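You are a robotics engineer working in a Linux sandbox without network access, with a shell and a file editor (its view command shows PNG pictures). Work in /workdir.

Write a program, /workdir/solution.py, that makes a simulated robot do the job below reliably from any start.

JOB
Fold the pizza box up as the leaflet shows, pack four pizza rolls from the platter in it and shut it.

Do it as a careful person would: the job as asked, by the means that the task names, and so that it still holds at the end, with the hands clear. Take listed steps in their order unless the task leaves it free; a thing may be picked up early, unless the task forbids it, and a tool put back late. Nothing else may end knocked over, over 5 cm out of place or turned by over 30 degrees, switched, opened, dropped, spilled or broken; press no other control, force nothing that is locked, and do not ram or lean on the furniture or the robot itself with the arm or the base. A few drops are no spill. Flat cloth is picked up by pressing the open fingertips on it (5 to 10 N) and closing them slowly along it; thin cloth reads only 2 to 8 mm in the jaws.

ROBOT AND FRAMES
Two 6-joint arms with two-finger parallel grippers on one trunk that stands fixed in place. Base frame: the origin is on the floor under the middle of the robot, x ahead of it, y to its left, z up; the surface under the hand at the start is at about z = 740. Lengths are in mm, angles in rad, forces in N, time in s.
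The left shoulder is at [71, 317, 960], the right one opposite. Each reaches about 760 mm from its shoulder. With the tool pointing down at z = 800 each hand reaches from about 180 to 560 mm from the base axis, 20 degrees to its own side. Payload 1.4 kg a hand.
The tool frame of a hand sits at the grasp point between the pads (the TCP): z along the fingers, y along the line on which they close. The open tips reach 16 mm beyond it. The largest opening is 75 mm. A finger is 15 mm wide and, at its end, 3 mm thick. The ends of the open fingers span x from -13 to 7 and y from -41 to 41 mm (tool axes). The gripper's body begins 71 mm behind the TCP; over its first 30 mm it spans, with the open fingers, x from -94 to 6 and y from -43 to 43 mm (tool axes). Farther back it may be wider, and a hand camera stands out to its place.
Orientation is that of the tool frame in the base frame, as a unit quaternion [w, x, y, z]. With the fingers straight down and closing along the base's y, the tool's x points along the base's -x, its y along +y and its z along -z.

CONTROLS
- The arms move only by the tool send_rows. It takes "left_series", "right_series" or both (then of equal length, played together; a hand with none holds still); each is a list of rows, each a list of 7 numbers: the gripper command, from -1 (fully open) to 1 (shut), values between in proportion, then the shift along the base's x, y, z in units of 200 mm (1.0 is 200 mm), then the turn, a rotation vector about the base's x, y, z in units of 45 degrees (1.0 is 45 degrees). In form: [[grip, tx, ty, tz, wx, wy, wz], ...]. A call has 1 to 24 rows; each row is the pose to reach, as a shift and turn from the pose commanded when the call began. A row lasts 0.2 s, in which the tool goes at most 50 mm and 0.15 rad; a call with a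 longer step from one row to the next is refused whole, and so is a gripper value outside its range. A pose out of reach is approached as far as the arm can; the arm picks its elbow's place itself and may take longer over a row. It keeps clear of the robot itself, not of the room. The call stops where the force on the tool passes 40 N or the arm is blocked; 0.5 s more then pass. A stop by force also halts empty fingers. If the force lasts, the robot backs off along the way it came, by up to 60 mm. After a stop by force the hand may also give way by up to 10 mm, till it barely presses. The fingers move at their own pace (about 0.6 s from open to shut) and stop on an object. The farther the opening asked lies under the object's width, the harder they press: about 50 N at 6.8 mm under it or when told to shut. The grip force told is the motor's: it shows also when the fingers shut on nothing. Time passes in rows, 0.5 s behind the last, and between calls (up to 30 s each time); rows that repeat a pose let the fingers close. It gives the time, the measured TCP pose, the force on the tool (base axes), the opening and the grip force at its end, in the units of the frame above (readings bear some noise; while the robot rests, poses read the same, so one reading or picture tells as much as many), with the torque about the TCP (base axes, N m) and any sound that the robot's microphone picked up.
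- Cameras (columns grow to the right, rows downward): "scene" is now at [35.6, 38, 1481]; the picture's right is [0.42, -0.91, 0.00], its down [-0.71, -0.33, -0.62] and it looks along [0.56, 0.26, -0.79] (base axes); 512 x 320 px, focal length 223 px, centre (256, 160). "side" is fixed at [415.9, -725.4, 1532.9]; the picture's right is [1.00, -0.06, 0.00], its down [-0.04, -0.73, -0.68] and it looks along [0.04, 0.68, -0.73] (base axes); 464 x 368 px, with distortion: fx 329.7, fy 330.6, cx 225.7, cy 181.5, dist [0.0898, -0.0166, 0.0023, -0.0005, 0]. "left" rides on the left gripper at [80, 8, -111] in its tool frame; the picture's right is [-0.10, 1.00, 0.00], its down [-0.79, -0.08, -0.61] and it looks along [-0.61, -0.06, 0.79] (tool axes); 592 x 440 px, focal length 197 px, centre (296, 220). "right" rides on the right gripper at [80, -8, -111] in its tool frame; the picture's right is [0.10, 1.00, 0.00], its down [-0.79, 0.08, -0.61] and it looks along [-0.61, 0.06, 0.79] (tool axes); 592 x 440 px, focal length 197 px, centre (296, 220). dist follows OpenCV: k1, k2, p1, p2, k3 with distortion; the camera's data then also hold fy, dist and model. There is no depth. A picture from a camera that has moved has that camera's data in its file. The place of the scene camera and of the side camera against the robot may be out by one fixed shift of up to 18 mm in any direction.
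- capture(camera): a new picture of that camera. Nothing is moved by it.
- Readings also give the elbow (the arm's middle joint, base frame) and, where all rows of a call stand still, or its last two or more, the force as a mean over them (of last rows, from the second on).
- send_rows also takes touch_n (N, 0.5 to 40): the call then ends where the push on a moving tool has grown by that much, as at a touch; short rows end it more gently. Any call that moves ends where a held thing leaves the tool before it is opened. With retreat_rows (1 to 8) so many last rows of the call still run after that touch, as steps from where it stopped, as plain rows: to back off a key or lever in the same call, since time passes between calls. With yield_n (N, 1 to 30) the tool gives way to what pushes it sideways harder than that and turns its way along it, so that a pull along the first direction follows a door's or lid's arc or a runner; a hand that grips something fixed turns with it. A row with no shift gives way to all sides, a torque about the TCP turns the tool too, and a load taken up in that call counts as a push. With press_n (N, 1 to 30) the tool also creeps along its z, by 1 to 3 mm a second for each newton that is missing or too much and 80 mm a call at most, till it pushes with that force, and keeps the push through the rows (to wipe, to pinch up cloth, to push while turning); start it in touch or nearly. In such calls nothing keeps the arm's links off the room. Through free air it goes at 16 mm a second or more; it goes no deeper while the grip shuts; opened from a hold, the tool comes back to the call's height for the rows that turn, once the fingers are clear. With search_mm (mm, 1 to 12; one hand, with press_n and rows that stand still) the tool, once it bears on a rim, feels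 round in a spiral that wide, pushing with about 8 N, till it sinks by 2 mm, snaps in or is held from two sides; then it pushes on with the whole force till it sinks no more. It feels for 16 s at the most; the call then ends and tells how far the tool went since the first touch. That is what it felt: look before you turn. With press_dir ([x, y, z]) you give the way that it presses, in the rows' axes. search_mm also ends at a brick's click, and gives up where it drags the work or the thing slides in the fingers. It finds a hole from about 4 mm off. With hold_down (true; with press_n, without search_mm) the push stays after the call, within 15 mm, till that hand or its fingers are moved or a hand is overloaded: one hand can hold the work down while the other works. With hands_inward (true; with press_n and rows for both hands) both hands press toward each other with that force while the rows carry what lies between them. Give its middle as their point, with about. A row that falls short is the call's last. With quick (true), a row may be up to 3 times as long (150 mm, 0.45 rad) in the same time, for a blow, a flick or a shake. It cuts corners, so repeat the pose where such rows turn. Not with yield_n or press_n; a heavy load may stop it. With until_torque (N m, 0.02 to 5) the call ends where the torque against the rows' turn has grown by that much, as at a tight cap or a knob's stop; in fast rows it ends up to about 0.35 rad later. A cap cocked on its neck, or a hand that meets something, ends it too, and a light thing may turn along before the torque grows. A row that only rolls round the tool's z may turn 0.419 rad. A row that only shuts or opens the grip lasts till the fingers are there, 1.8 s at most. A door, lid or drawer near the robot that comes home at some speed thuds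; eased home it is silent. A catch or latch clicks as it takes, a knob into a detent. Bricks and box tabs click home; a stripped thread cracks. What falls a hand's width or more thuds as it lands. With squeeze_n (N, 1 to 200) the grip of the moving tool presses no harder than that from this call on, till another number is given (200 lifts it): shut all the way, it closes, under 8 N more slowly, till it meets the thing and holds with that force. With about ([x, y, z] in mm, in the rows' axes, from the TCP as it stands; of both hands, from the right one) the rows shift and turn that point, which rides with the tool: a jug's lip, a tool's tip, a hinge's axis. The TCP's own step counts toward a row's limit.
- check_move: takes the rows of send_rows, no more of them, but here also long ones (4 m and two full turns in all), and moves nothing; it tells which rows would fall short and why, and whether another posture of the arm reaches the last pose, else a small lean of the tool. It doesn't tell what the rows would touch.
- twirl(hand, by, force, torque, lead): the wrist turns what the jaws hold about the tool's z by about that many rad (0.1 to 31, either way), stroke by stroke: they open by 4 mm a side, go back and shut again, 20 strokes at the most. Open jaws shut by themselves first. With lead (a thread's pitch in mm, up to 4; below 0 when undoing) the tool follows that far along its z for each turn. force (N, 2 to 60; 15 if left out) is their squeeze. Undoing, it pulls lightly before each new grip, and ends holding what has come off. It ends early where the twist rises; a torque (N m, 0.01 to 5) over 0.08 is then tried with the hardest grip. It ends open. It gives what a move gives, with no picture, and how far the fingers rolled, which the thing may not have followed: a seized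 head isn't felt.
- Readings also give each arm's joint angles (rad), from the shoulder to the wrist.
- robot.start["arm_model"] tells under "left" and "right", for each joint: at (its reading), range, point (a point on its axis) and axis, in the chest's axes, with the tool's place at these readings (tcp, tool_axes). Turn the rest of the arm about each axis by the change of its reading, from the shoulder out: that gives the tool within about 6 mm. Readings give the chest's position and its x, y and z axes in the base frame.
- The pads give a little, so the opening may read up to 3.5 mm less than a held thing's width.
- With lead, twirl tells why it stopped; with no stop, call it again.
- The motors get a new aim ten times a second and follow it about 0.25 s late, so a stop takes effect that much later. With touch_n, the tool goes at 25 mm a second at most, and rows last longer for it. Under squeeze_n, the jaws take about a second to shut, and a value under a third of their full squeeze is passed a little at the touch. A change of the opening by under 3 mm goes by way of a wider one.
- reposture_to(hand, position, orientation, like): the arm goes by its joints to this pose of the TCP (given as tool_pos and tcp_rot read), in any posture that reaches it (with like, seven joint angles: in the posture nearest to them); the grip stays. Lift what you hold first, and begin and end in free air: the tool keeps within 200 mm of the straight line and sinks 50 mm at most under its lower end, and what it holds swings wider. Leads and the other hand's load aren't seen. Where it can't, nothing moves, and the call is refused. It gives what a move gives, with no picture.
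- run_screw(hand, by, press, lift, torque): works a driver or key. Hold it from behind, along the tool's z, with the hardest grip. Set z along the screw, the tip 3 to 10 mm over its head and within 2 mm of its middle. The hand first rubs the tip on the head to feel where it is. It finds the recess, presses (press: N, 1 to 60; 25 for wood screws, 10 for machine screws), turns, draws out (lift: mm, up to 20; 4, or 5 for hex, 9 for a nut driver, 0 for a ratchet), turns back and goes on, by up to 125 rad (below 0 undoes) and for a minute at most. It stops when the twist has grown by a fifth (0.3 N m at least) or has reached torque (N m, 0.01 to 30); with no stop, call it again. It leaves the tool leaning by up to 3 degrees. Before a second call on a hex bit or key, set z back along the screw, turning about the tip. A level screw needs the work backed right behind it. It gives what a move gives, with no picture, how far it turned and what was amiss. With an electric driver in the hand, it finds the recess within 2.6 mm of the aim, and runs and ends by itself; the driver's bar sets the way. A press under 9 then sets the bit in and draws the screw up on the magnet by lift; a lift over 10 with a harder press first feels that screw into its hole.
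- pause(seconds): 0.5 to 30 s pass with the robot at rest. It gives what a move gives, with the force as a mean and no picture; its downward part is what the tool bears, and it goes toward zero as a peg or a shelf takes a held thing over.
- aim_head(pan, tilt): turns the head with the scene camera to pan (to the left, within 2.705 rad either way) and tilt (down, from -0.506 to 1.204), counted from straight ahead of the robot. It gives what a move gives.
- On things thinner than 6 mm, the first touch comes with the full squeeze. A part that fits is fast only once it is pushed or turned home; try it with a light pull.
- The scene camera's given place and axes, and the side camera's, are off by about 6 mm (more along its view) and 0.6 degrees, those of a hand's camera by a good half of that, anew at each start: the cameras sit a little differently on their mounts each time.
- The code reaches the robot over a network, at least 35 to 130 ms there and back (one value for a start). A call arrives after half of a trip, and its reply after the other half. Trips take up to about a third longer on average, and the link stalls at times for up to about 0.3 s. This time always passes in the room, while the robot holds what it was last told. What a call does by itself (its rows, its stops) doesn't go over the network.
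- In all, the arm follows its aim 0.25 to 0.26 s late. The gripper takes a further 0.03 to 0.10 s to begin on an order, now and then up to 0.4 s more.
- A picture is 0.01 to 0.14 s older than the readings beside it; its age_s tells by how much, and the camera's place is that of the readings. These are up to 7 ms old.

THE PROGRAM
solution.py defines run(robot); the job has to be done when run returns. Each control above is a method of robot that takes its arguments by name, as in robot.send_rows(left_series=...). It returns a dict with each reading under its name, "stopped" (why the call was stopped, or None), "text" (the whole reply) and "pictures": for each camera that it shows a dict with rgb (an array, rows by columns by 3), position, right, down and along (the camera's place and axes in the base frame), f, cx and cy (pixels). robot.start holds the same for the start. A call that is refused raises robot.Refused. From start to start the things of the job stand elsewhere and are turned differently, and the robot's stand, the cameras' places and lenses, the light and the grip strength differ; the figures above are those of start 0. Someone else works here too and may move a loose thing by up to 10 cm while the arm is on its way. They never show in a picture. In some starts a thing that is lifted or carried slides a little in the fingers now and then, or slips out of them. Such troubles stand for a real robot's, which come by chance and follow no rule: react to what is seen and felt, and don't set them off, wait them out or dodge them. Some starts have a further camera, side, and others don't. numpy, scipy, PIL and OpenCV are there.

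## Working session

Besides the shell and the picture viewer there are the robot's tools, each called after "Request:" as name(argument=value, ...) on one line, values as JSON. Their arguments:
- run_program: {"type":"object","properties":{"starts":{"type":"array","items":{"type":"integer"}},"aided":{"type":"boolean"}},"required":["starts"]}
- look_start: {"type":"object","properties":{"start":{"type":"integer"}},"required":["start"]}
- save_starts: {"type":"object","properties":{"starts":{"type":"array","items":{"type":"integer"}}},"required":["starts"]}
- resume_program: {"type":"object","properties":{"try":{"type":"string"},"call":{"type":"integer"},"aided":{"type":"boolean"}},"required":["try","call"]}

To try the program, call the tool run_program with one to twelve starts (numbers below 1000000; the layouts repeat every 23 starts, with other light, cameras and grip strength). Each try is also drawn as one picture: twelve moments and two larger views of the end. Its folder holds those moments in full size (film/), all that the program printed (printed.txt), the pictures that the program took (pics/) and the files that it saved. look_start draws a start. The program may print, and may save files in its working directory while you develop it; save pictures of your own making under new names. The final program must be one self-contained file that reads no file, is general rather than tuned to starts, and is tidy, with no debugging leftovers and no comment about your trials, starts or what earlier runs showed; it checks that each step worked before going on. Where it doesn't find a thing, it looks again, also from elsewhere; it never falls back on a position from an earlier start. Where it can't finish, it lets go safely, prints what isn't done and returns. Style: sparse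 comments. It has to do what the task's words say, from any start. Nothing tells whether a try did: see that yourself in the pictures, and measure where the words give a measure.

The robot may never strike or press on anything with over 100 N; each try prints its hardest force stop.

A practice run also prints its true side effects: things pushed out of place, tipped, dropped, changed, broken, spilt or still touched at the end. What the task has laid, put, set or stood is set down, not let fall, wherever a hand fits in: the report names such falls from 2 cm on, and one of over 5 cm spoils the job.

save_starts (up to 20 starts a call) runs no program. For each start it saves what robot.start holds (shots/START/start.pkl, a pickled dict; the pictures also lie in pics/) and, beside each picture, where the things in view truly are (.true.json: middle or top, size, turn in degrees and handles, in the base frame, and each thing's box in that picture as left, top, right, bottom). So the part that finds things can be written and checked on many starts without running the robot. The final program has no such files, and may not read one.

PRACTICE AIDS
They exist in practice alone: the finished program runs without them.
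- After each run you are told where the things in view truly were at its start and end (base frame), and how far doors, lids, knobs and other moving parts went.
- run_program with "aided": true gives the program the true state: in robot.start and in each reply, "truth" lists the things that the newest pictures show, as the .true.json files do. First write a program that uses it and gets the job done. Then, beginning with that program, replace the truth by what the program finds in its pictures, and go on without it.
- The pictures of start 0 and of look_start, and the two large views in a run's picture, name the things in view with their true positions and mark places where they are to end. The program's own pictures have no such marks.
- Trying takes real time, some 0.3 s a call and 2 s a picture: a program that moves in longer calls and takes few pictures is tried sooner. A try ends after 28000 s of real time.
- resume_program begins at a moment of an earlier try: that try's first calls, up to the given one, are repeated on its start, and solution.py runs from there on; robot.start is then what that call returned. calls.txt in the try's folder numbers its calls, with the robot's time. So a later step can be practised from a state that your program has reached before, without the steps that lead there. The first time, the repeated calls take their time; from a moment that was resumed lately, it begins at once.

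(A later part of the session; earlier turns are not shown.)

```bash
cd /workdir; for r in runs/073*; do echo $r; grep "^T \|Error\|line" $r/out.txt | cut -c3-; done
```

```text
runs/073_start24
fW old g-7/5 a0 g-9/14 a15 =>0 moved 3
fW sched g-6/0 a0 g-23/0 a1 =>1 moved 10
fW sq8 g-6/5 a1 g-9/9 a17 =>2 moved 1
fW lat7 g-5/2 a2 g-20/7 a8 =>4 moved 35
fW FULL g-7/0 a4 g-22/0 a3 =>3 moved 15
FL old g-1/11 a1 g-2/14 a18 =>2 moved 2
FL sched g-4/13 a2 g-23/0 a4 =>4 moved 4
FL FULL g-4/11 a4 g-21/4 a38 =>13 moved 9
fS FULL g-4/9 a0 g-13/0 a1 STOP =>1 moved 4
runs/073_start26
fW old g-7/10 a0 g-26/0 a1 =>1 moved 2
fW sched g-6/0 a1 g-22/0 a1 =>1 moved 4
fW sq8 g-8/4 a1 g-10/8 a16 =>0 moved 1
fW lat7 g-6/0 a0 g-23/0 a2 =>2 moved 24
fW phi84 g-6/0 a2 g-23/0 a2 =>2 moved 4
fW phi88 g-5/9 a3 g-22/0 a1 =>1 moved 5
fW N15 g-6/0 a1 g-23/0 a1 =>1 moved 4
fW FULL g-6/0 a1 g-23/0 a2 =>2 moved 8
nS old g-2/8 a0 g-3/13 a14 =>0 moved 1
nS sched g-4/10 a0 g-23/0 a0 =>0 moved 1
nS sq8 g-2/10 a0 g-2/8 a13 =>0 moved 3
nS lat7 g-3/14 a0 g-22/0 a0 =>0 moved 9
nS phi84 g-5/2 a0 g-23/0 a0 =>0 moved 0
nS phi88 g2/0 a1 g-22/0 a1 =>1 moved 1
nS N15 g-5/7 a1 g-22/0 a1 =>1 moved 4
nS FULL g-5/9 a1 g-23/0 a0 =>0 moved 2
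fS FULL g-6/0 a0 g-23/0 a0 =>0 moved 6
runs/073_start33
nW old g-6/9 a0 g-23/0 a0 =>0 moved 2
nW sched g-6/0 a0 g-23/0 a2 =>2 moved 0
nW sq8 g-3/9 a1 g-19/0 a0 =>0 moved 2
nW lat7 g-7/0 a0 g-22/0 a0 =>0 moved 7
nW phi84 g-7/0 a0 g-12/0 a1 STOP =>1 moved 2
nW phi88 g-3/13 a2 g-23/0 a0 =>0 moved 3
nW N15 g-6/0 a0 g-23/0 a1 =>1 moved 1
nW FULL g-5/9 a1 g-23/0 a4 =>4 moved 4
nS old g-9/6 a0 g-11/8 a14 =>0 moved 2
nS sched g-6/1 a0 g-22/0 a0 =>0 moved 1
nS sq8 g-8/8 a0 g-20/0 a0 =>0 moved 2
nS lat7 g-6/0 a0 g-22/0 a0 =>0 moved 4
nS phi84 g-6/0 a0 g-23/0 a1 =>1 moved 1
nS phi88 g-4/12 a1 g-22/0 a0 =>0 moved 5
nS N15 g-6/0 a0 g-22/0 a0 =>0 moved 1
nS FULL g-6/0 a0 g-23/0 a0 =>0 moved 2
runs/073_start38
nW old g-4/10 a0 g-5/12 a15 =>0 moved 1
nW sched g-3/12 a0 g-22/0 a1 =>1 moved 3
nW sq8 g-2/9 a0 g-25/0 a0 =>0 moved 0
nW lat7 g-5/5 a0 g-19/0 a1 =>1 moved 6
nW phi84 g-6/0 a1 g-22/0 a1 =>1 moved 2
nW phi88 g-4/12 a1 g-22/0 a1 =>1 moved 2
nW N15 g-5/3 a1 g-23/0 a0 =>0 moved 4
nW FULL g-4/11 a0 g-12/0 a1 STOP =>1 moved 0
FL old g0/8 a0 g-1/11 a17 =>1 moved 1
FL sched g-4/12 a1 g-23/0 a3 =>3 moved 9
FL FULL g-4/12 a3 g-23/0 a4 =>4 moved 7
nS FULL g-5/9 a0 g-23/0 a2 =>2 moved 3
fS FULL g-6/0 a0 g-23/0 a0 =>0 moved 9
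runs/073_start40
nW old g-7/6 a0 g-8/10 a15 =>0 moved 1
nW sched g-5/2 a0 g-23/0 a2 =>2 moved 1
nW sq8 g-8/14 a2 g-26/0 a1 =>1 moved 1
nW lat7 g-5/5 a1 g-23/0 a1 =>1 moved 3
nW phi84 g-6/0 a1 g-23/0 a1 =>1 moved 0
nW phi88 g-5/4 a3 g-22/0 a2 =>2 moved 2
nW N15 g-6/0 a2 g-22/0 a2 =>2 moved 0
nW FULL g-6/0 a2 g-23/0 a2 =>2 moved 1
fW old g-6/10 a0 g-20/0 a0 =>0 moved 0
fW sched g-6/0 a0 g-22/0 a1 =>1 moved 3
fW sq8 g-4/9 a1 g-24/0 a2 =>2 moved 2
fW lat7 g-6/0 a2 g-23/0 a4 =>4 moved 16
fW FULL g-6/1 a4 g-22/0 a3 =>3 moved 3
FL FULL g-4/12 a1 g-23/0 a2 =>1 moved 4
nS FULL g-4/13 a0 g-23/0 a0 =>0 moved 4
```

```bash
cd /workdir; wc -l src/*.py; cat src/d_job.py | sed -n 1,420p
```

```text
  369 src/a_geometry.py
  402 src/b_vision.py
  330 src/c_arms.py
  766 src/d_job.py
 1867 total
# ---- The job

ALONG = {'nS': (0, -45, 45), 'fS': (0, -45, 45), 'nW': (-10, 20, -40), 'fW': (-10, 20, -40),
         'FL': (0, -35, 35)}
FLIPS = (0, 1)
SPOTS = np.array([(-34, -34), (-34, 34), (34, -34), (34, 34)])
HEAD_TILT = 1.


def grasp(xy, z, yaw, tilt):
    R = rz(yaw) @ ry(-tilt) @ DOWN
    return T(R, [*xy, z] - R @ [0, 0, 12])


def rocked(deg):
    """The motion that tips the box back over its rear crease."""
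    return about([-96.6, 0, 0], [0, -rad(deg), 0])


class Job(Arms):

    def __init__(self, robot):
        super().__init__(robot)
        self.peak = dict.fromkeys(HINGES, 0)
        self.head_error = np.zeros(2)

    # Finding things

    def overview(self, pan=0):
        for hand in HANDS:
            self.park(hand)
        self.robot.aim_head(pan=pan, tilt=HEAD_TILT)
        picture = self.capture('scene')
        return picture, T(None, [*self.head_error, 0]) @ camera_pose(picture)

    def spot_box(self, picture, C):
        score, *place = locate(picture, self.arm_mask(picture, HANDS), C, self.angles,
                               (440, -190, np.pi / 2), 266, 90)[0]
        return np.array(place) if score > .3 else None

    def read_room(self, picture, C):
        self.est.edge = table_edge(picture, C)
        self.est.leaflet = leaflet_foot(picture, C, self.est.edge, self.box)
        self.rolls = find_rolls(picture, C, self.est.edge)

    def find(self):
        for pan in (0, -.4, .4):
            picture, C = self.overview(pan)
            place = self.spot_box(picture, C)
            if place is not None:
                break
        else:
            raise Stuck('the box is not to be seen')
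        self.est.place(place, 20, 2.5)
        if RIGHT in self.est.eye:
            self.look_around(RIGHT)
            return
        self.read_room(picture, C)
        self.survey(RIGHT, [(-20, 0, 50, 0), (-130, 20, 90, 20), (-230, 30, 90, 20),
                            (-30, 30, 70, 20)])
        picture, C = self.overview()
        place = self.spot_box(picture, C)
        if place is not None and norm(self.est.x[:2] - place[:2]) < 55:
            self.head_error = self.est.x[:2] - place[:2]
            self.read_room(picture, T(None, [*self.head_error, 0]) @ C)

    def on_table(self, point):
        return apply(self.box, point)[0] > self.est.edge + 6

    # Moving the box

    def wall(self, name, X, flip, pitch=0, lean=0, depth=22, angle=None):
        """The pose that grips a side wall."""
        angle = angle or self.est.angle(name)
        return finger(self.crease(name), X if name == 'nS' else -X, *polar(48.3 - depth, angle),
                      angle + lean, 0, flip, pitch)

    def grip(self, hand, M, gap=30):
        self.exact(hand, M, gap)
        self.to(hand, M, 0, squeeze_n=200)
        self.stay(hand, 1)
        return self.jaws(hand) > .8

    def let_go(self, hand, M, gap=30, lift=50):
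        self.to(hand, M, gap)
        self.to(hand, raised(M, lift))

    def off_wall(self, name):
        """The motion that slips the open fingers off a side wall."""
        return T(None, self.crease(name)[:3, :3] @ [0, *polar(45, self.est.angle(name))])

    def way_to(self, goal):
        return between(np.eye(4), inv(self.box) @ goal, 15, .06)

    def shift(self, goal):
        """Slides the box toward a pose by one of its side walls."""
        self.park(LEFT)
        way = self.way_to(goal)
        options = product((1, .5), self.walls(), (-40, 30), FLIPS, (0, -20, 20), (0, 10, 25))

        def poses(part, *option):
            M, last = self.wall(*option, depth=24), int(part * (len(way) - 1))
            return [self.off_wall(option[0]) @ M, M, way[last // 2] @ M, way[last] @ M]

        def cost(part, name, X, flip, pitch, lean):
            return 2 - 2 * part + .3 * (name == 'fS') + X / 400 + abs(pitch) / 100 + lean / 50

        part, *option = self.approach(RIGHT, 30, options, poses, cost, gap=30)
        M, way = self.wall(*option, depth=24), self.way_to(goal)
        held, motion = self.grip(RIGHT, M), np.eye(4)
        if held:
            start = self.at(RIGHT)
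            self.move(RIGHT, [(X @ M, 0) for X in way[:int(part * (len(way) - 1)) + 1]])
            motion = self.at(RIGHT) @ inv(start)
        self.move(RIGHT, [(motion @ M, 30)] * 2 + [(motion @ self.off_wall(option[0]) @ M, 30)])
        self.est.x[:3] = x_y_yaw(self.box @ motion)
        self.est.shake(6, 4)
        self.look(RIGHT)

    def drag(self, goal):
        """Draws the flat blank toward a pose under the open fingertips."""
        def poses(X, Y, azimuth):
            M = over(X, Y, 3, azimuth)
            return [raised(M, 40), M, T(None, shift) @ M]

        shift = (inv(self.box) @ goal)[:3, 3]
        shift *= min(1, 90 / (norm(shift) + 1))
        places = product((0, -60, 60, -200), (0, 45), range(0, 360, 45))
        options = [o for o in places if self.on_table([o[0], o[1] + 40, 0])]
        _, M, end = poses(*self.approach(RIGHT, 75, options, poses, gap=75))
        self.exact(RIGHT, raised(M, 8), 75, 2)
        self.move(RIGHT, [(M, 75, [0, 0, -n]) for n in (0, 5, 10)]
                  + [(X, 75, [0, 0, -10]) for X in between(M, end, 12, 1)])
        self.to(RIGHT, raised(self.at(RIGHT), 45))
        self.est.x[:2] += (self.box[:3, :3] @ shift)[:2] * .7
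        self.est.shake(20, 5)
        self.look(RIGHT)

    def stand(self, x, y=-190, front=200):
        """A pose for the box near x and y: safely on the table, its front clear of the platter."""
        x = max(x, self.est.edge + 55)
        y = min([y] + [b - 76 - front for a, b in self.rolls if abs(a - x) < 165 and b > 0])
        return T(rz(90), [x, y, self.box[2, 3]])

    def settle(self, goal, mm=14):
        for k in range(5):
            if apart(self.box, goal, mm + 2 * k, rad(4)) < 1:
                return
            self.shift(goal)
        raise Stuck('the box does not stay where it is put')

    # Creasing the sides, the wings and the flap

    def pinch_pose(self, name, x, flip, inside, phi, gap):
        """The inner fingertip stands on the card inside the crease."""
        return finger(self.crease(name), x, -inside, 1.5, phi, gap, flip, 0, -1)

    def pinch_plan(self, name):
        inside = min(68 - WIDTH[name], 22)
        options = [(x, flip) for x, flip in product(ALONG[name], FLIPS)
                   if self.on_table(apply(self.crease(name), [x, WIDTH[name], 0]))]

        def poses(*option):
            M = self.pinch_pose(name, *option, inside, 86, 73)
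            return [raised(M, 45), M, self.pinch_pose(name, *option, inside, 118, 50)]

        return options, poses, lambda x, flip: abs(x) / 200

    def pinch(self, name, phi):
        """Lifts a flat panel: one finger pins the card, the other takes its edge and rolls it up."""
        option = self.approach(RIGHT, 73, *self.pinch_plan(name), gap=70)
        start, inside = self.est.angle(name), min(68 - WIDTH[name], 22)
        span = WIDTH[name] * np.cos(rad(start)) + inside
        wide, side = min(span + 6, 75), -(-1)**option[1]
        force = self.crease(name)[:3, :3] @ [0, -3, -21]

        def pose(phi, gap):
            return self.pinch_pose(name, *option, inside, phi, gap)

        self.exact(RIGHT, raised(pose(phi, wide), 10), wide, 1)
        press = [(pose(phi, wide), wide, k * force, side * wide / 2) for k in (0, .15, .4, .7, 1)]
        shut = [(pose(phi, span), span - 25, force, side * span / 2)] * 3
        roll = [(pose(a, span - (a - 87)**2 / 200), span - 25, force, side * span / 2)
                for a in np.linspace(phi, 118, 6)[1:]]
        if (self.move(RIGHT, [(raised(pose(phi, wide), 4), wide)] + press)
                and self.move(RIGHT, shut, squeeze_n=13)
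                and self.move(RIGHT, roll, step=49, turn=.149)):
            self.stay(RIGHT, 2)
        self.to(RIGHT, self.at(RIGHT), wide)
        self.to(RIGHT, raised(pose(90, wide), 45), squeeze_n=200)
        self.est.shake(3, 1)
        self.expect(**{name: (start - 3, start + 10, start + 27)})
        self.look(RIGHT)

    def crimp_pose(self, name, x, flip, angle, phi, depth, gap):
        """The outer finger lies under the panel's edge, with so much of it beyond the edge."""
        tip = polar(WIDTH[name], angle) - polar(depth, phi) + polar(1.5, phi - 90)
        return finger(self.crease(name), x, *tip, phi, gap, flip, 0, 1)

    def crimp_depth(self, name, start, phi):
        return min((WIDTH[name] * np.sin(rad(start)) - .5) / np.sin(rad(phi)), .45 * WIDTH[name])

    def crimp_plan(self, name, turns):
        def poses(x, flip, phi, turn):
            start = max(self.est.angle(name), 15)
            phi = max(phi, start)
            out = [self.crimp_pose(name, x, flip, a, max(a, phi),
                                   self.crimp_depth(name, start, phi), 20) for a in (start, 90, turn)]
            return [drawn_back(out[0], 38)] + out

        def cost(x, flip, phi, turn):
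            return abs(x) / 200 + max(phi, self.est.angle(name)) / 150 - turn / 60

        return product(ALONG[name], FLIPS, (55, 65, 75, 84), turns), poses, cost

    def crimp(self, name, turns):
        """Grips a lifted panel and bends it far over; False if the fingers missed it."""
        x, flip, phi, turn = self.approach(RIGHT, 30, *self.crimp_plan(name, turns))
        start = max(self.est.angle(name), 12)
        phi = max(phi, start)
        depth = self.crimp_depth(name, start, phi)
        gap = min(depth * np.tan(rad(phi - start)) + 3, .8 * WIDTH[name])

        def pose(angle, gap=3):
            return self.crimp_pose(name, x, flip, angle, max(angle, phi), depth, gap)

        wide = T(None, self.crease(name)[:3, :3] @ [0, *polar(3, phi - 90)]) @ pose(start, gap + 7)
        self.exact(RIGHT, drawn_back(wide, depth + 8), gap + 7)
        self.exact(RIGHT, wide, gap + 7, 1)
        self.move(RIGHT, [(pose(start, gap), 0)] * 2, squeeze_n=200)
        held = self.jaws(RIGHT) > .8
        if held:
            held = self.move(RIGHT, [(pose(a), 0) for a in np.linspace(start, turn, 12)[1:]])
            self.stay(RIGHT, 4)
            held = held and .8 < self.jaws(RIGHT) < 5
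            rest = max(.57 * turn, phi - 10)
            self.move(RIGHT, [(pose(a), 0) for a in np.linspace(turn, rest, 6)[1:]])
            self.let_go(RIGHT, pose(rest), 25, 45)
        else:
            self.to(RIGHT, drawn_back(pose(start, gap), 45), 30)
        self.est.shake(8, 3)
        rest = lasting(turn)
        self.expect(**{name: (rest - 21, rest, rest + 3) if held else (0, start, 81)})
        self.peak[name] = turn if held else 0
        self.look(RIGHT)
        return held

    def squeeze_span(self, name):
        """How far a standing panel's edge lies outside its crease, and the pinning finger inside."""
        edge = WIDTH[name] * np.cos(rad(max(self.est.angle(name), 45))) + 1.5
        return edge, min(68 - edge, 40)

    def squeeze_plan(self, name):
        inside = self.squeeze_span(name)[1]
        options = [(x, flip) for x, flip in product(ALONG[name], FLIPS)
                   if self.on_table(apply(self.crease(name), [x, -inside, 0]))]

        def poses(*option):
            M = self.pinch_pose(name, *option, inside, 95, 75)
            return [raised(M, 60), M, self.pinch_pose(name, *option, inside, 122, 50)]

        return options, poses, lambda x, flip: abs(x) / 200

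    def squeeze(self, name, peak=160, top=122):
        """Pins the card inside a standing panel and shuts the jaws to lay the panel nearly flat."""
        option = self.approach(RIGHT, 75, *self.squeeze_plan(name), gap=70)
        edge, inside = self.squeeze_span(name)
        touch = inside + edge - 5
        end = ((1.5 + inside * np.sin(rad(peak)) + 1.5 * np.cos(rad(peak)))
               / np.sin(rad(peak - top + 90)))
        force = self.crease(name)[:3, :3] @ [0, -2, -14]

        def row(phi, gap, share=1):
            return (self.pinch_pose(name, *option, inside, phi, gap), gap, share * force,
                    -(-1)**option[1] * gap / 2)

        self.exact(RIGHT, raised(row(95, 75)[0], 10), 75, 2)
        roll = zip(np.linspace(95, top, 6), np.linspace(70, touch, 6))
        shut = np.linspace(touch - 4, end - 1.5, max(int((touch - end - 3) / 4), 2))
        done = (self.move(RIGHT, [row(95, 75, k) for k in (0, .3, .65, 1)], squeeze_n=200)
                and self.move(RIGHT, [row(*r) for r in roll])
                and self.move(RIGHT, [row(top, gap) for gap in shut]) and self.stay(RIGHT, 2))
        pinned = apply(inv(self.crease(name)) @ self.at(RIGHT), [0, 0, 16])[2] < 14
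        if done and pinned and self.jaws(RIGHT) < end + 1:
            self.peak[name] = peak
        self.move(RIGHT, [row(top, gap, done) for gap in np.linspace(end + 5, touch, 5)]
                  + [row(100, 70)[:2]])
        self.to(RIGHT, raised(row(95, 70)[0], 60))
        self.est.shake(4, 2)
        self.expect(**{name: (15, 84, 96)})
        self.look(RIGHT)

    def creased(self, name, peak):
        return self.peak[name] >= peak and self.est.angle(name) > lasting(peak) - 18

    def ease(self, name, peak, box):
        """With the box at this pose: how well the fingers get at a panel for each stage left."""
        kept, self.est = self.est, copy.deepcopy(self.est)
        self.est.place(x_y_yaw(box), 1, 1)
        angle, rates = self.est.angle(name), []
        for needed, (options, poses, _), gap in (
                (angle < 15, self.pinch_plan(name), 70),
                (angle <= 45 or peak <= 120, self.crimp_plan(name, [min(peak, 120)]), 20),
                (peak > 120, self.squeeze_plan(name), 70)):
            if needed:
                rates.append(max([-1] + [self.rate(RIGHT, poses(*o), gap) for o in options]))
        self.est = kept
        return np.minimum(rates, .6)

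    def best_stand(self, name, peak):
        goals = [self.stand(x, y, 100 if self.est.locked else 200)
                 for x, y in product(range(345, 530, 10), (-190, -160))]
        rates = [self.ease(name, peak, goal) for goal in goals]
        rates = np.reshape([r[0] + r.min() / 4 for r in rates], (-1, 2))
        rates[1:-1] = (rates[:-2] + 2 * rates[1:-1] + rates[2:]) / 4
        away = [abs(goal[0, 3] - 385) + abs(goal[1, 3] + 190) for goal in goals]
        return goals[np.argmax(rates.ravel() - np.divide(away, 1000))]

    def walls(self):
        return [name for name in ('nS', 'fS') if self.est.angle(name) > 33]

    def fold(self, name, peak):
        """Bends a panel over to this angle at least, so that it stays up."""
        turns = (peak,) if name == 'FL' else range(min(peak, 120), 148, 9)
        leans = cycle((86, 85.2, 86.8, 86, 84.5, 87.5))
        for k in range(14):
            if self.creased(name, peak):
                return
            self.park(LEFT)
            rates = self.ease(name, peak, self.box)
            if self.walls() and (rates[0] < .1 or k == 0 and rates.min() < .4):
                self.settle(self.best_stand(name, peak), 7)
            if self.est.angle(name) < 15:
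                self.pinch(name, next(leans))
            elif self.est.angle(name) > 45 and peak > 120:
                self.squeeze(name)
            elif not self.crimp(name, turns) and self.est.angle(name) < 30:
                self.pinch(name, next(leans))
        raise Stuck('a panel does not stay folded')

    def sides(self):
        for _ in range(5):
            if self.walls():
                break
            rate, name = max((self.ease(name, 93, self.box).min(), name) for name in ('nS', 'fS'))
            if rate > 0:
                self.fold(name, 93)
            else:
                self.drag(self.best_stand('fS', 93))
        for name in sorted(('nS', 'fS'), key=self.est.angle):
            self.fold(name, 138)

    def lid_edges(self):
        """The flap gets a light crease only: its spring is what holds the shut lid."""
        for name, peak in (('fW', 155), ('FL', 105), ('nW', 155)):
            self.fold(name, peak)

    # The ears

    def ear(self, name):
        side, end = 1 if name[0] == 'n' else -1, 1 if name[1] == 'F' else -1

        def pose(flip, angle, wall=90):
            y, z = polar(31.4, wall)
            R = rz(90 - 90 * end - side * end * angle)
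            hinge = [end * 93.3, side * (91.6 + y), z + 1.5]
            return T(R @ rz(180 * flip) @ DOWN, hinge + R @ [45 if flip else 37, 0, 16])

        def poses(flip, lead, top):
            start = self.est.angle(name) + lead
            return [raised(pose(flip, start), 40)] + [pose(flip, a) for a in np.linspace(start, top, 9)]

        def swing(a, b):
            return self.move(RIGHT, [(pose(flip, angle), 0) for angle in
                                     np.linspace(a, b, int(abs(b - a) / 8) + 2)[1:]], turn=.149)

        options = product(FLIPS, (0, 8, 16, 24, 32), (162, 155, 148, 140, 125))
        flip, lead, top = self.approach(RIGHT, 30, options, poses,
                                        lambda flip, lead, top: lead / 100 - top / 50)
        start = self.est.angle(name)
        rest = start + lead
        if self.grip(RIGHT, pose(flip, rest, self.est.angle(name[0] + 'S')), 26 + lead):
            if swing(rest, top) and self.stay(RIGHT, 3) and self.jaws(RIGHT) > .8:
                self.peak[name] = max(self.peak[name], top)
            rest = .52 * top
            swing(top, rest)
        self.let_go(RIGHT, pose(flip, rest, 86), 26, 40)
        self.est.shake(4, 2)
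        self.expect(**{name: (min(start, rest) - 9, rest, rest + 9)})
        self.look(RIGHT)

    def turn_in(self, name, least):
        for _ in range(4):
            if self.peak[name] >= 140 and self.est.angle(name) > least:
                return
            self.ear(name)
        raise Stuck('an ear does not stay in')

    def ears(self):
        def pose(z, flip, phi, pitch):
            return finger(self.crease('FW'), 0, 86, z, phi, 0, flip, pitch)

        self.settle(self.stand(385))
        self.park(RIGHT)
        if LEFT not in self.est.eye:
            self.survey(LEFT, [(100, 10, 60, 15), (110, 30, 90, 25), (150, 0, 60, 35)])
        hold = self.approach(LEFT, 0, product(FLIPS, (45, 52), (0, -15, 15)),
                             lambda *option: [pose(40, *option), pose(1.5, *option)],
                             lambda flip, phi, pitch: phi / 200 + abs(pitch) / 150)
        self.exact(LEFT, pose(10, *hold), 0, 2)
        self.move(LEFT, [(pose(3, *hold), 0, [0, 0, -n]) for n in (0, 3, 6, 8)])
        for name in ('nFE', 'fFE', 'fBE', 'nBE'):
            self.turn_in(name, 72)
        self.to(LEFT, pose(60, *hold))
        self.park(RIGHT)

    # The front wall

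    def roll_front(self):
        """The right hand holds the box; the left lifts the front wall and rolls it over the ears."""
```

```bash
cd /workdir; cat src/d_job.py | sed -n 421,900p
```

```text
        def pose(flip, pitch, inner, outer=None):
            span = np.subtract(inner if outer is None else outer, inner)
            phi = 90 + np.degrees(np.arctan2(span[1], span[0])) if span.any() else 45
            return finger(self.crease('FW'), 0, *inner, phi, norm(span), flip, pitch, -1), norm(span)

        def behind(wall, top, inner):
            return (polar(48.1, wall) + polar(6.6, wall + top) + polar(28, wall + top + inner)
                    + polar(1.5, wall + top + inner - 90))

        def poses(*option):
            out = [pose(*option, *tips)[0] for tips in path[::2] + path[8:]]
            return out + [raised(out[-1], 60)]

        def holds(*option):
            M = self.wall('nS', *option, angle=90)
            return [raised(M, 45), M]

        path = ([((87, 10),)] + [(behind(a, 8, 6) + polar(3, a - 90),) for a in range(10, 86, 15)]
                + [(behind(90, 20, 10) + [2, 1],), (behind(89, 35, 12), (8, 32)),
                   (behind(85, 55, 15), (8, 28)), (behind(86, 70, 25), (4, 25)),
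                   (behind(87, 75, 45), (3.5, 21)), ((-24, 24), (4, 15)), ((-16, 15), (4, 15))])
        option = self.choose(LEFT, product(FLIPS, (0, -10, 10, -20, 20, -30)), poses,
                             lambda flip, pitch: abs(pitch) / 50, gap=30)
        Q = postures(LEFT, [self.aim(LEFT, M) for M in poses(*option)])[0]
        self.travel(LEFT, pose(*option, (125, 45))[0], 0)
        options = [(X, *o) for X, flip in ((-66, 0), (-50, 1)) for o in product([flip], (0, -15, 15, -30, 30))]
        wide = 26 + 100 * np.cos(rad(min(self.est.angle('nS'), 86)))
        hold = holds(*self.approach(RIGHT, wide, options, holds, lambda X, flip, pitch: abs(pitch) / 200,
                                    gap=wide, others=Q))[1]
        if not self.grip(RIGHT, hold, wide):
            raise Stuck('the fingers missed the side wall')
        self.est.guess('nS', 90, 3)
        self.est.shake(2, 1)
        self.fit(self.view(LEFT))
        held, bent = self.command[RIGHT], self.est.angle('FW') > 25
        if not bent:
            self.play(RIGHT, [(self.box @ rocked(8) @ inv(self.box) @ held, 0)], 8)
        self.exact(LEFT, pose(*option, (118, 13))[0], 0, 2)
        self.to(LEFT, *pose(*option, *path[0]), step=15)
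        self.play(RIGHT, [(raised(held, -5), 0)], 8)
        self.expect(FW=(0, 55, 90), WT=(0, 45, 90), IW=(0, 30, 105))
        for tips in path[1:8]:
            self.follow(LEFT, *pose(*option, *tips), tolerance=4)
        for tips in path[8:]:
            self.follow(LEFT, *pose(*option, *tips), most=14, tolerance=3, tries=3)
        self.follow(LEFT, pose(*option, (-8, 14), (1.5, 14))[0], 20, tries=3)
        doubled = self.seat()
        self.play(RIGHT, [(held, 30)])
        self.play(RIGHT, [(raised(held, 50), 30)])
        if not doubled:
            raise Stuck('the inner wall did not come down')
        self.est.lock()
        self.unsure = {}
        self.est.shake(5, 2)

    def seat(self):
        """Grips the doubled wall and tilts the grip, which slides the tabs down to their slots."""
        self.stay(LEFT, 2, 12)
        self.stay(LEFT, 2, 0, squeeze_n=30)
        doubled, gripped = 6.5 < self.jaws(LEFT) < 14, self.at(LEFT)
        frame, M = self.crease('FW'), gripped
        for deg in (4, 8, 12):
            if doubled and not self.clicked:
                M = frame @ about([0, 1.5, 48], [rad(deg), 0, 0]) @ inv(frame) @ gripped
                self.to(LEFT, M, 0, [0, 0, -.4 * deg])
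        self.to(LEFT, raised(M, 2), 30)
        self.to(LEFT, raised(gripped, 65), squeeze_n=200)
        return doubled

    def press_tabs(self, offset):
        """Feels where the doubled wall stands, then presses on its top till the tabs click."""
        def pose(flip, z, X=93.3):
            return finger(crease(FLAT, 'FW'), 0, X - 96.6, z - 1.5, 90, 0, flip)

        flip, = self.approach(RIGHT, 34, product(FLIPS), lambda flip: [pose(flip, 90), pose(flip, 30)])
        self.grip(RIGHT, pose(flip, 32), 34)
        doubled, X = 6.5 < self.jaws(RIGHT) < 12, self.tip(RIGHT)[0] + offset
        self.let_go(RIGHT, pose(flip, 32), 24, 32)
        if doubled:
            self.exact(RIGHT, pose(flip, 58, X), 0, .8)
            for force in (0, 6, 12, 18, 24):
                if not self.clicked and self.tip(RIGHT)[2] > 44:
                    self.to(RIGHT, pose(flip, 51, X), 0, [0, 0, -force])
        self.to(RIGHT, pose(flip, 95, X))
        return doubled

    def front(self):
        if not self.est.locked:
            self.settle(self.stand(385))
            self.park(RIGHT)
            self.roll_front()
        self.park(LEFT)
        for offset in (-1, 1.5, -3):
            if not self.clicked and not self.press_tabs(offset):
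                self.est.locked = False
                self.expect(FW=(0, 55, 90), WT=(0, 45, 90), IW=(0, 50, 105))
                raise Stuck('the front wall has sprung open')
        if not self.clicked:
            raise Stuck('the tabs do not click home')
        self.look(RIGHT)

    # The back wall

    def packing_place(self):
        x = max(360, self.est.edge + 72)
        self.settle(self.stand(x, x - 520, 125))

    def back_wall(self):
        """Tips the box back onto its back wall, which creases that against the table."""
        def poses(top, *option):
            M = self.wall('nS', *option, depth=26)
            return [raised(M, 45)] + [rocked(a) @ M for a in np.linspace(0, top, 5)]

        self.packing_place()
        if self.est.angle('BW') < 20:
            for name in ('nBE', 'fBE'):
                self.turn_in(name, 78)
        options = product((86, 74, 60), (0, 25), FLIPS, (0, -15, 15, -30, 30))
        top, *option = self.approach(
            RIGHT, 30, options, poses, lambda top, X, flip, pitch: X / 200 + abs(pitch) / 200 - top / 40,
            gap=30, skip=[name for name in NAMES if not hangs_on(name, 'LID')])
        M = self.wall('nS', *option, depth=26)
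        if self.grip(RIGHT, M):
            self.move(RIGHT, [(raised(rocked(a) @ M, -3), 0) for a in np.linspace(5, top, 18)])
            self.stay(RIGHT, 2)
            self.move(RIGHT, [(rocked(a) @ M, 0) for a in np.linspace(top, 0, 18)])
        self.let_go(RIGHT, M)
        self.est.shake(5, 2)
        self.expect(BW=(0, lasting(top) - 8, 54))
        self.look(RIGHT)
        if self.est.angle('BW') < 12:
            self.peak['nBE'] = self.peak['fBE'] = 0
            raise Stuck('the back wall does not come up')

    # The rolls

    def in_box_frame(self, rolls):
        return [apply(inv(self.box), [*xy, TABLE])[:2] for xy in rolls]

    def plan_carry(self, roll, spot):
        """A tilt of the hand, and its yaws for taking a roll and for setting it down."""
        def best_yaw(xy, tilt, gap):
            return max((self.rate(LEFT, [grasp(xy, z, yaw, tilt) for z in (13, 78)], gap, ['base'], True)
                        - abs(yaw + 90) / 900, yaw) for yaw in range(-180, 180, 15))

        plans = []
        for tilt in (0, 12, 24, 34, 42):
            (take, yaw_take), (put, yaw_put) = best_yaw(roll, tilt, 72), best_yaw(spot, tilt, 58)
            plans.append((min(take, put) - tilt / 200, tilt, yaw_take, yaw_put))
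        if max(plans)[0] == -np.inf:
            raise Stuck('a roll is out of reach')
        return max(plans)[1:]

    def holds_roll(self):
        return 28 < self.jaws(LEFT) < 58 and self.opening[LEFT] == 0

    def set_down(self, xy, *turn):
        self.exact(LEFT, grasp(xy, 36, *turn), None, 2)
        if self.holds_roll():
            self.to(LEFT, grasp(xy, 11, *turn), step=12)
        self.stay(LEFT, 3, 60)
        self.to(LEFT, grasp(xy, 85, *turn))

    def carry(self, roll, spot):
        tilt, yaw_take, yaw_put = self.plan_carry(roll, spot)
        self.travel(LEFT, grasp(roll, 85, yaw_take, tilt), 72)
        C = self.est.camera(LEFT, self.q(LEFT))[0]
        seen = self.in_box_frame(find_rolls(self.capture(LEFT), C, self.est.edge))
        close = [xy for xy in seen if norm(xy - roll) < 35]
        if not close:
            return
        roll = close[0]
        self.exact(LEFT, grasp(roll, 40, yaw_take, tilt), 72, 2)
        self.to(LEFT, grasp(roll, 13, yaw_take, tilt), step=15)
        self.stay(LEFT, 1, 0, squeeze_n=7)
        self.stay(LEFT, 4)
        self.to(LEFT, grasp(roll, 45, yaw_take, tilt), step=15)
        self.bias[LEFT] = np.zeros(3)
        if roll[0] > 155 and self.holds_roll():
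            before, gate = self.box, (155, spot[1])
            self.to(LEFT, grasp(gate, 45, yaw_put, tilt), step=30)
            if not self.fit(self.view(LEFT)) or apart(before, self.box, 20, .15) > 1:
                place = apply(inv(self.box) @ before, [*roll, 0])[:2]
                yaw = yaw_take + np.degrees(change(self.box, before)[1][2])
                self.to(LEFT, grasp(place, 45, yaw, tilt), step=30)
                self.set_down(place, yaw, tilt)
                raise Stuck('the box is no longer where it was')
        if not self.holds_roll():
            self.to(LEFT, raised(self.at(LEFT), 45), 60)
            return
        self.move(LEFT, [(raised(self.at(LEFT), 29), 0), (grasp(spot, 74, yaw_put, tilt), 0)], step=30)
        self.set_down(spot, yaw_put, tilt)

    def pack(self):
        self.packing_place()
        for _ in range(10):
            for pan in (0, .45, -.3):
                rolls = find_rolls(*self.overview(pan), self.est.edge)
                if len(rolls) >= 4:
                    break
            places = self.in_box_frame(rolls)
            if sum(abs(xy).max() < 80 for xy in places) >= 4:
                self.rolls = rolls
                return
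            free = [spot for spot in SPOTS if all(norm(xy - spot) > 20 for xy in places)]
            loose = [k for k, xy in enumerate(places) if norm(SPOTS - xy, axis=1).min() > 20]
            if not loose:
                raise Stuck('no more rolls are to be seen')
            k = min(loose, key=lambda k: norm(places[k]))
            if abs(places[k]).max() < 90:
                free.sort(key=lambda spot: norm(spot - places[k]))
            self.rolls = rolls[:k] + rolls[k + 1:]
            self.carry(places[k], free[0])
        raise Stuck('the rolls do not get into the box')

    # The lid

    def behind_lid(self, wall, lid, flip, pitch, off=1.5):
        """The pose with the shut fingers on the lid's outside, at these angles of back wall and lid."""
        slope = wall + lid
        tip = (polar(48.1, wall) + polar(np.interp(slope, [50, 95], [158, 125]), slope)
               + polar(off, slope - 90))
        return finger(crease(FLAT, 'BW'), 0, *tip, np.interp(slope, [90, 180], [45, 70]), 0,
                      flip, pitch, -1)

    def swing_lid(self):
        """The right hand swings the lid over; the left backs the box, then tucks the flap in."""
        def horn(X, z, phi, flip, pitch):
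            return finger(crease(FLAT, 'FW'), 0, X - 96.6, z - 1.5, phi, 0, flip, pitch)

        def pushes(*option):
            return ([self.behind_lid(max(wall - 10, 15), lid, *option, off=30)]
                    + [self.behind_lid(*angles, *option) for angles in arc + [(89, 90)]])

        def horns(*option):
            return [horn(*place, *option) for place in ((125, 70, 55), (101, 38, 55), (77, 59, 72))]

        def push(angles, most):
            self.expect(BW=(15, angles[0], 90), LID=(0, max(angles[1] - 3, 0), 93))
            if self.follow(RIGHT, self.behind_lid(*angles, *right), 0, most, 3.5) > 15:
                raise Stuck('the lid jams')

        def tuck(X, z):
            self.follow(LEFT, horn(X, z, 72, *left), most=5)

        wall, lid = self.est.angle('BW'), max(self.est.angle('LID'), 0)
        arc = [(a, lid + 4) for a in np.linspace(wall, 89, int(abs(89 - wall) / 18) + 2)]
        arc += [(89, a) for a in (15, 25, 35, 45, 54, 61, 67) if a > lid + 6]
        options = list(product(FLIPS, (0, -15, 15)))
        right = self.choose(RIGHT, options, pushes, lambda flip, pitch: abs(pitch) / 100, gap=0)
        Q = postures(RIGHT, [self.aim(RIGHT, M) for M in pushes(*right)])[0]
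        self.travel(RIGHT, drawn_back(pushes(*right)[0], 60), 0)
        left = self.approach(LEFT, 0, options, horns, lambda flip, pitch: abs(pitch) / 200,
                             gap=0, others=Q)
        self.exact(LEFT, horn(101, 38, 55, *left), 0)
        self.to(RIGHT, pushes(*right)[0])
        for angles in arc:
            push(angles, 6)
        self.move(LEFT, [(horn(135, 50, 72, *left), 0), (horn(125, 80, 72, *left), 0)])
        push((89, 72), 8)
        angles = dict(BW=90, LID=70, FL=np.clip(self.est.angle('FL'), 52, 60))
        X, _, z = apply(frames(rad([angles.get(name, 0) for name in HINGES]))['FL'], [-367.3, 0, 0])
        self.exact(LEFT, horn(X + 10, z - 15, 72, *left), 0)
        for place in np.linspace([X, z - 15], [77, 59], 4):
            tuck(*place)
        push((89, 76), 8)
        push((89, 80), 8)
        tuck(84, 59)
        push((89, 85), 8)
        self.to(LEFT, horn(115, 88, 72, *left))
        for angle in (88, 92, 95):
            push((89, angle), 10)
        self.to(RIGHT, raised(self.behind_lid(89, 90, *right), 70), step=10)

    def lid_state(self):
        """The angles of back wall, lid and flap that fit a view of the box best."""
        self.park(LEFT)
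        self.viewpoint(RIGHT, 110, 90, 130, (-30, -15, 15, 30))
        view = self.view(RIGHT)
        self.est.moved(RIGHT, view.q)
        self.est.shake(5, 2)
        fitted = self.est.updated(view, skip=['BW'])[0]
        states = [dict(BW=89, LID=92, FL=87)] + [
            dict(BW=wall, LID=lid, FL=55) for wall, lid in product(range(46, 89, 7), range(40, 83, 4))]
        return max(states, key=lambda state: fitted.score(view, **state))

    def shut(self):
        self.packing_place()
        for hand in HANDS:
            self.park(hand)
        try:
            self.swing_lid()
        except Stuck:
            self.release()
            if self.unsure:
                self.expect(BW=(15, 50, 90), LID=(0, lasting(self.est.angle('LID')), 90))
            raise
        self.est.guess('FL', 87, 3)
        self.robot.pause(seconds=3)
        state = self.lid_state()
        if state['LID'] < 90:
            self.expect(**{name: (deg - 9, deg, deg + 9) for name, deg in state.items()})
            raise Stuck('the lid does not stay shut')

    # The whole

    def release(self):
        """Takes the force off both hands, lets go and parks them."""
        for hand in HANDS + HANDS:
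            try:
                if apart(self.read(hand), PARKED[hand], 60, .3) > 1:
                    gap = self.jaws(hand)
                    self.play(hand, [(self.read(hand), gap + 20 if 1 < gap < 55 else gap)] * 2)
                    self.park(hand)
            except (Stuck, self.robot.Refused):
                self.command[hand] = self.read(hand)

    def attempt(self, name, step):
        for k in range(5):
            try:
                if k and step != self.find:
                    self.find()
                step()
                return True
            except (Stuck, self.robot.Refused, np.linalg.LinAlgError) as trouble:
                print(f'While trying to {name}: {trouble}.')
                self.release()
        return False

    def steps(self):
        return [('find the blank', self.find), ('fold the sides up', self.sides),
                ('turn the ears in', self.ears), ('lock the front wall', self.front),
                ('crease the wings and the flap', self.lid_edges),
                ('raise the back wall', self.back_wall), ('pack the rolls', self.pack),
                ('shut the lid', self.shut)]

    def work(self):
        steps = self.steps()
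        while steps and self.attempt(*steps[0]):
            steps.pop(0)
        self.release()
        print('Not done: ' + ', '.join(name for name, _ in steps) + '.' if steps else 'All done.')


def run(robot):
    Job(robot).work()
```

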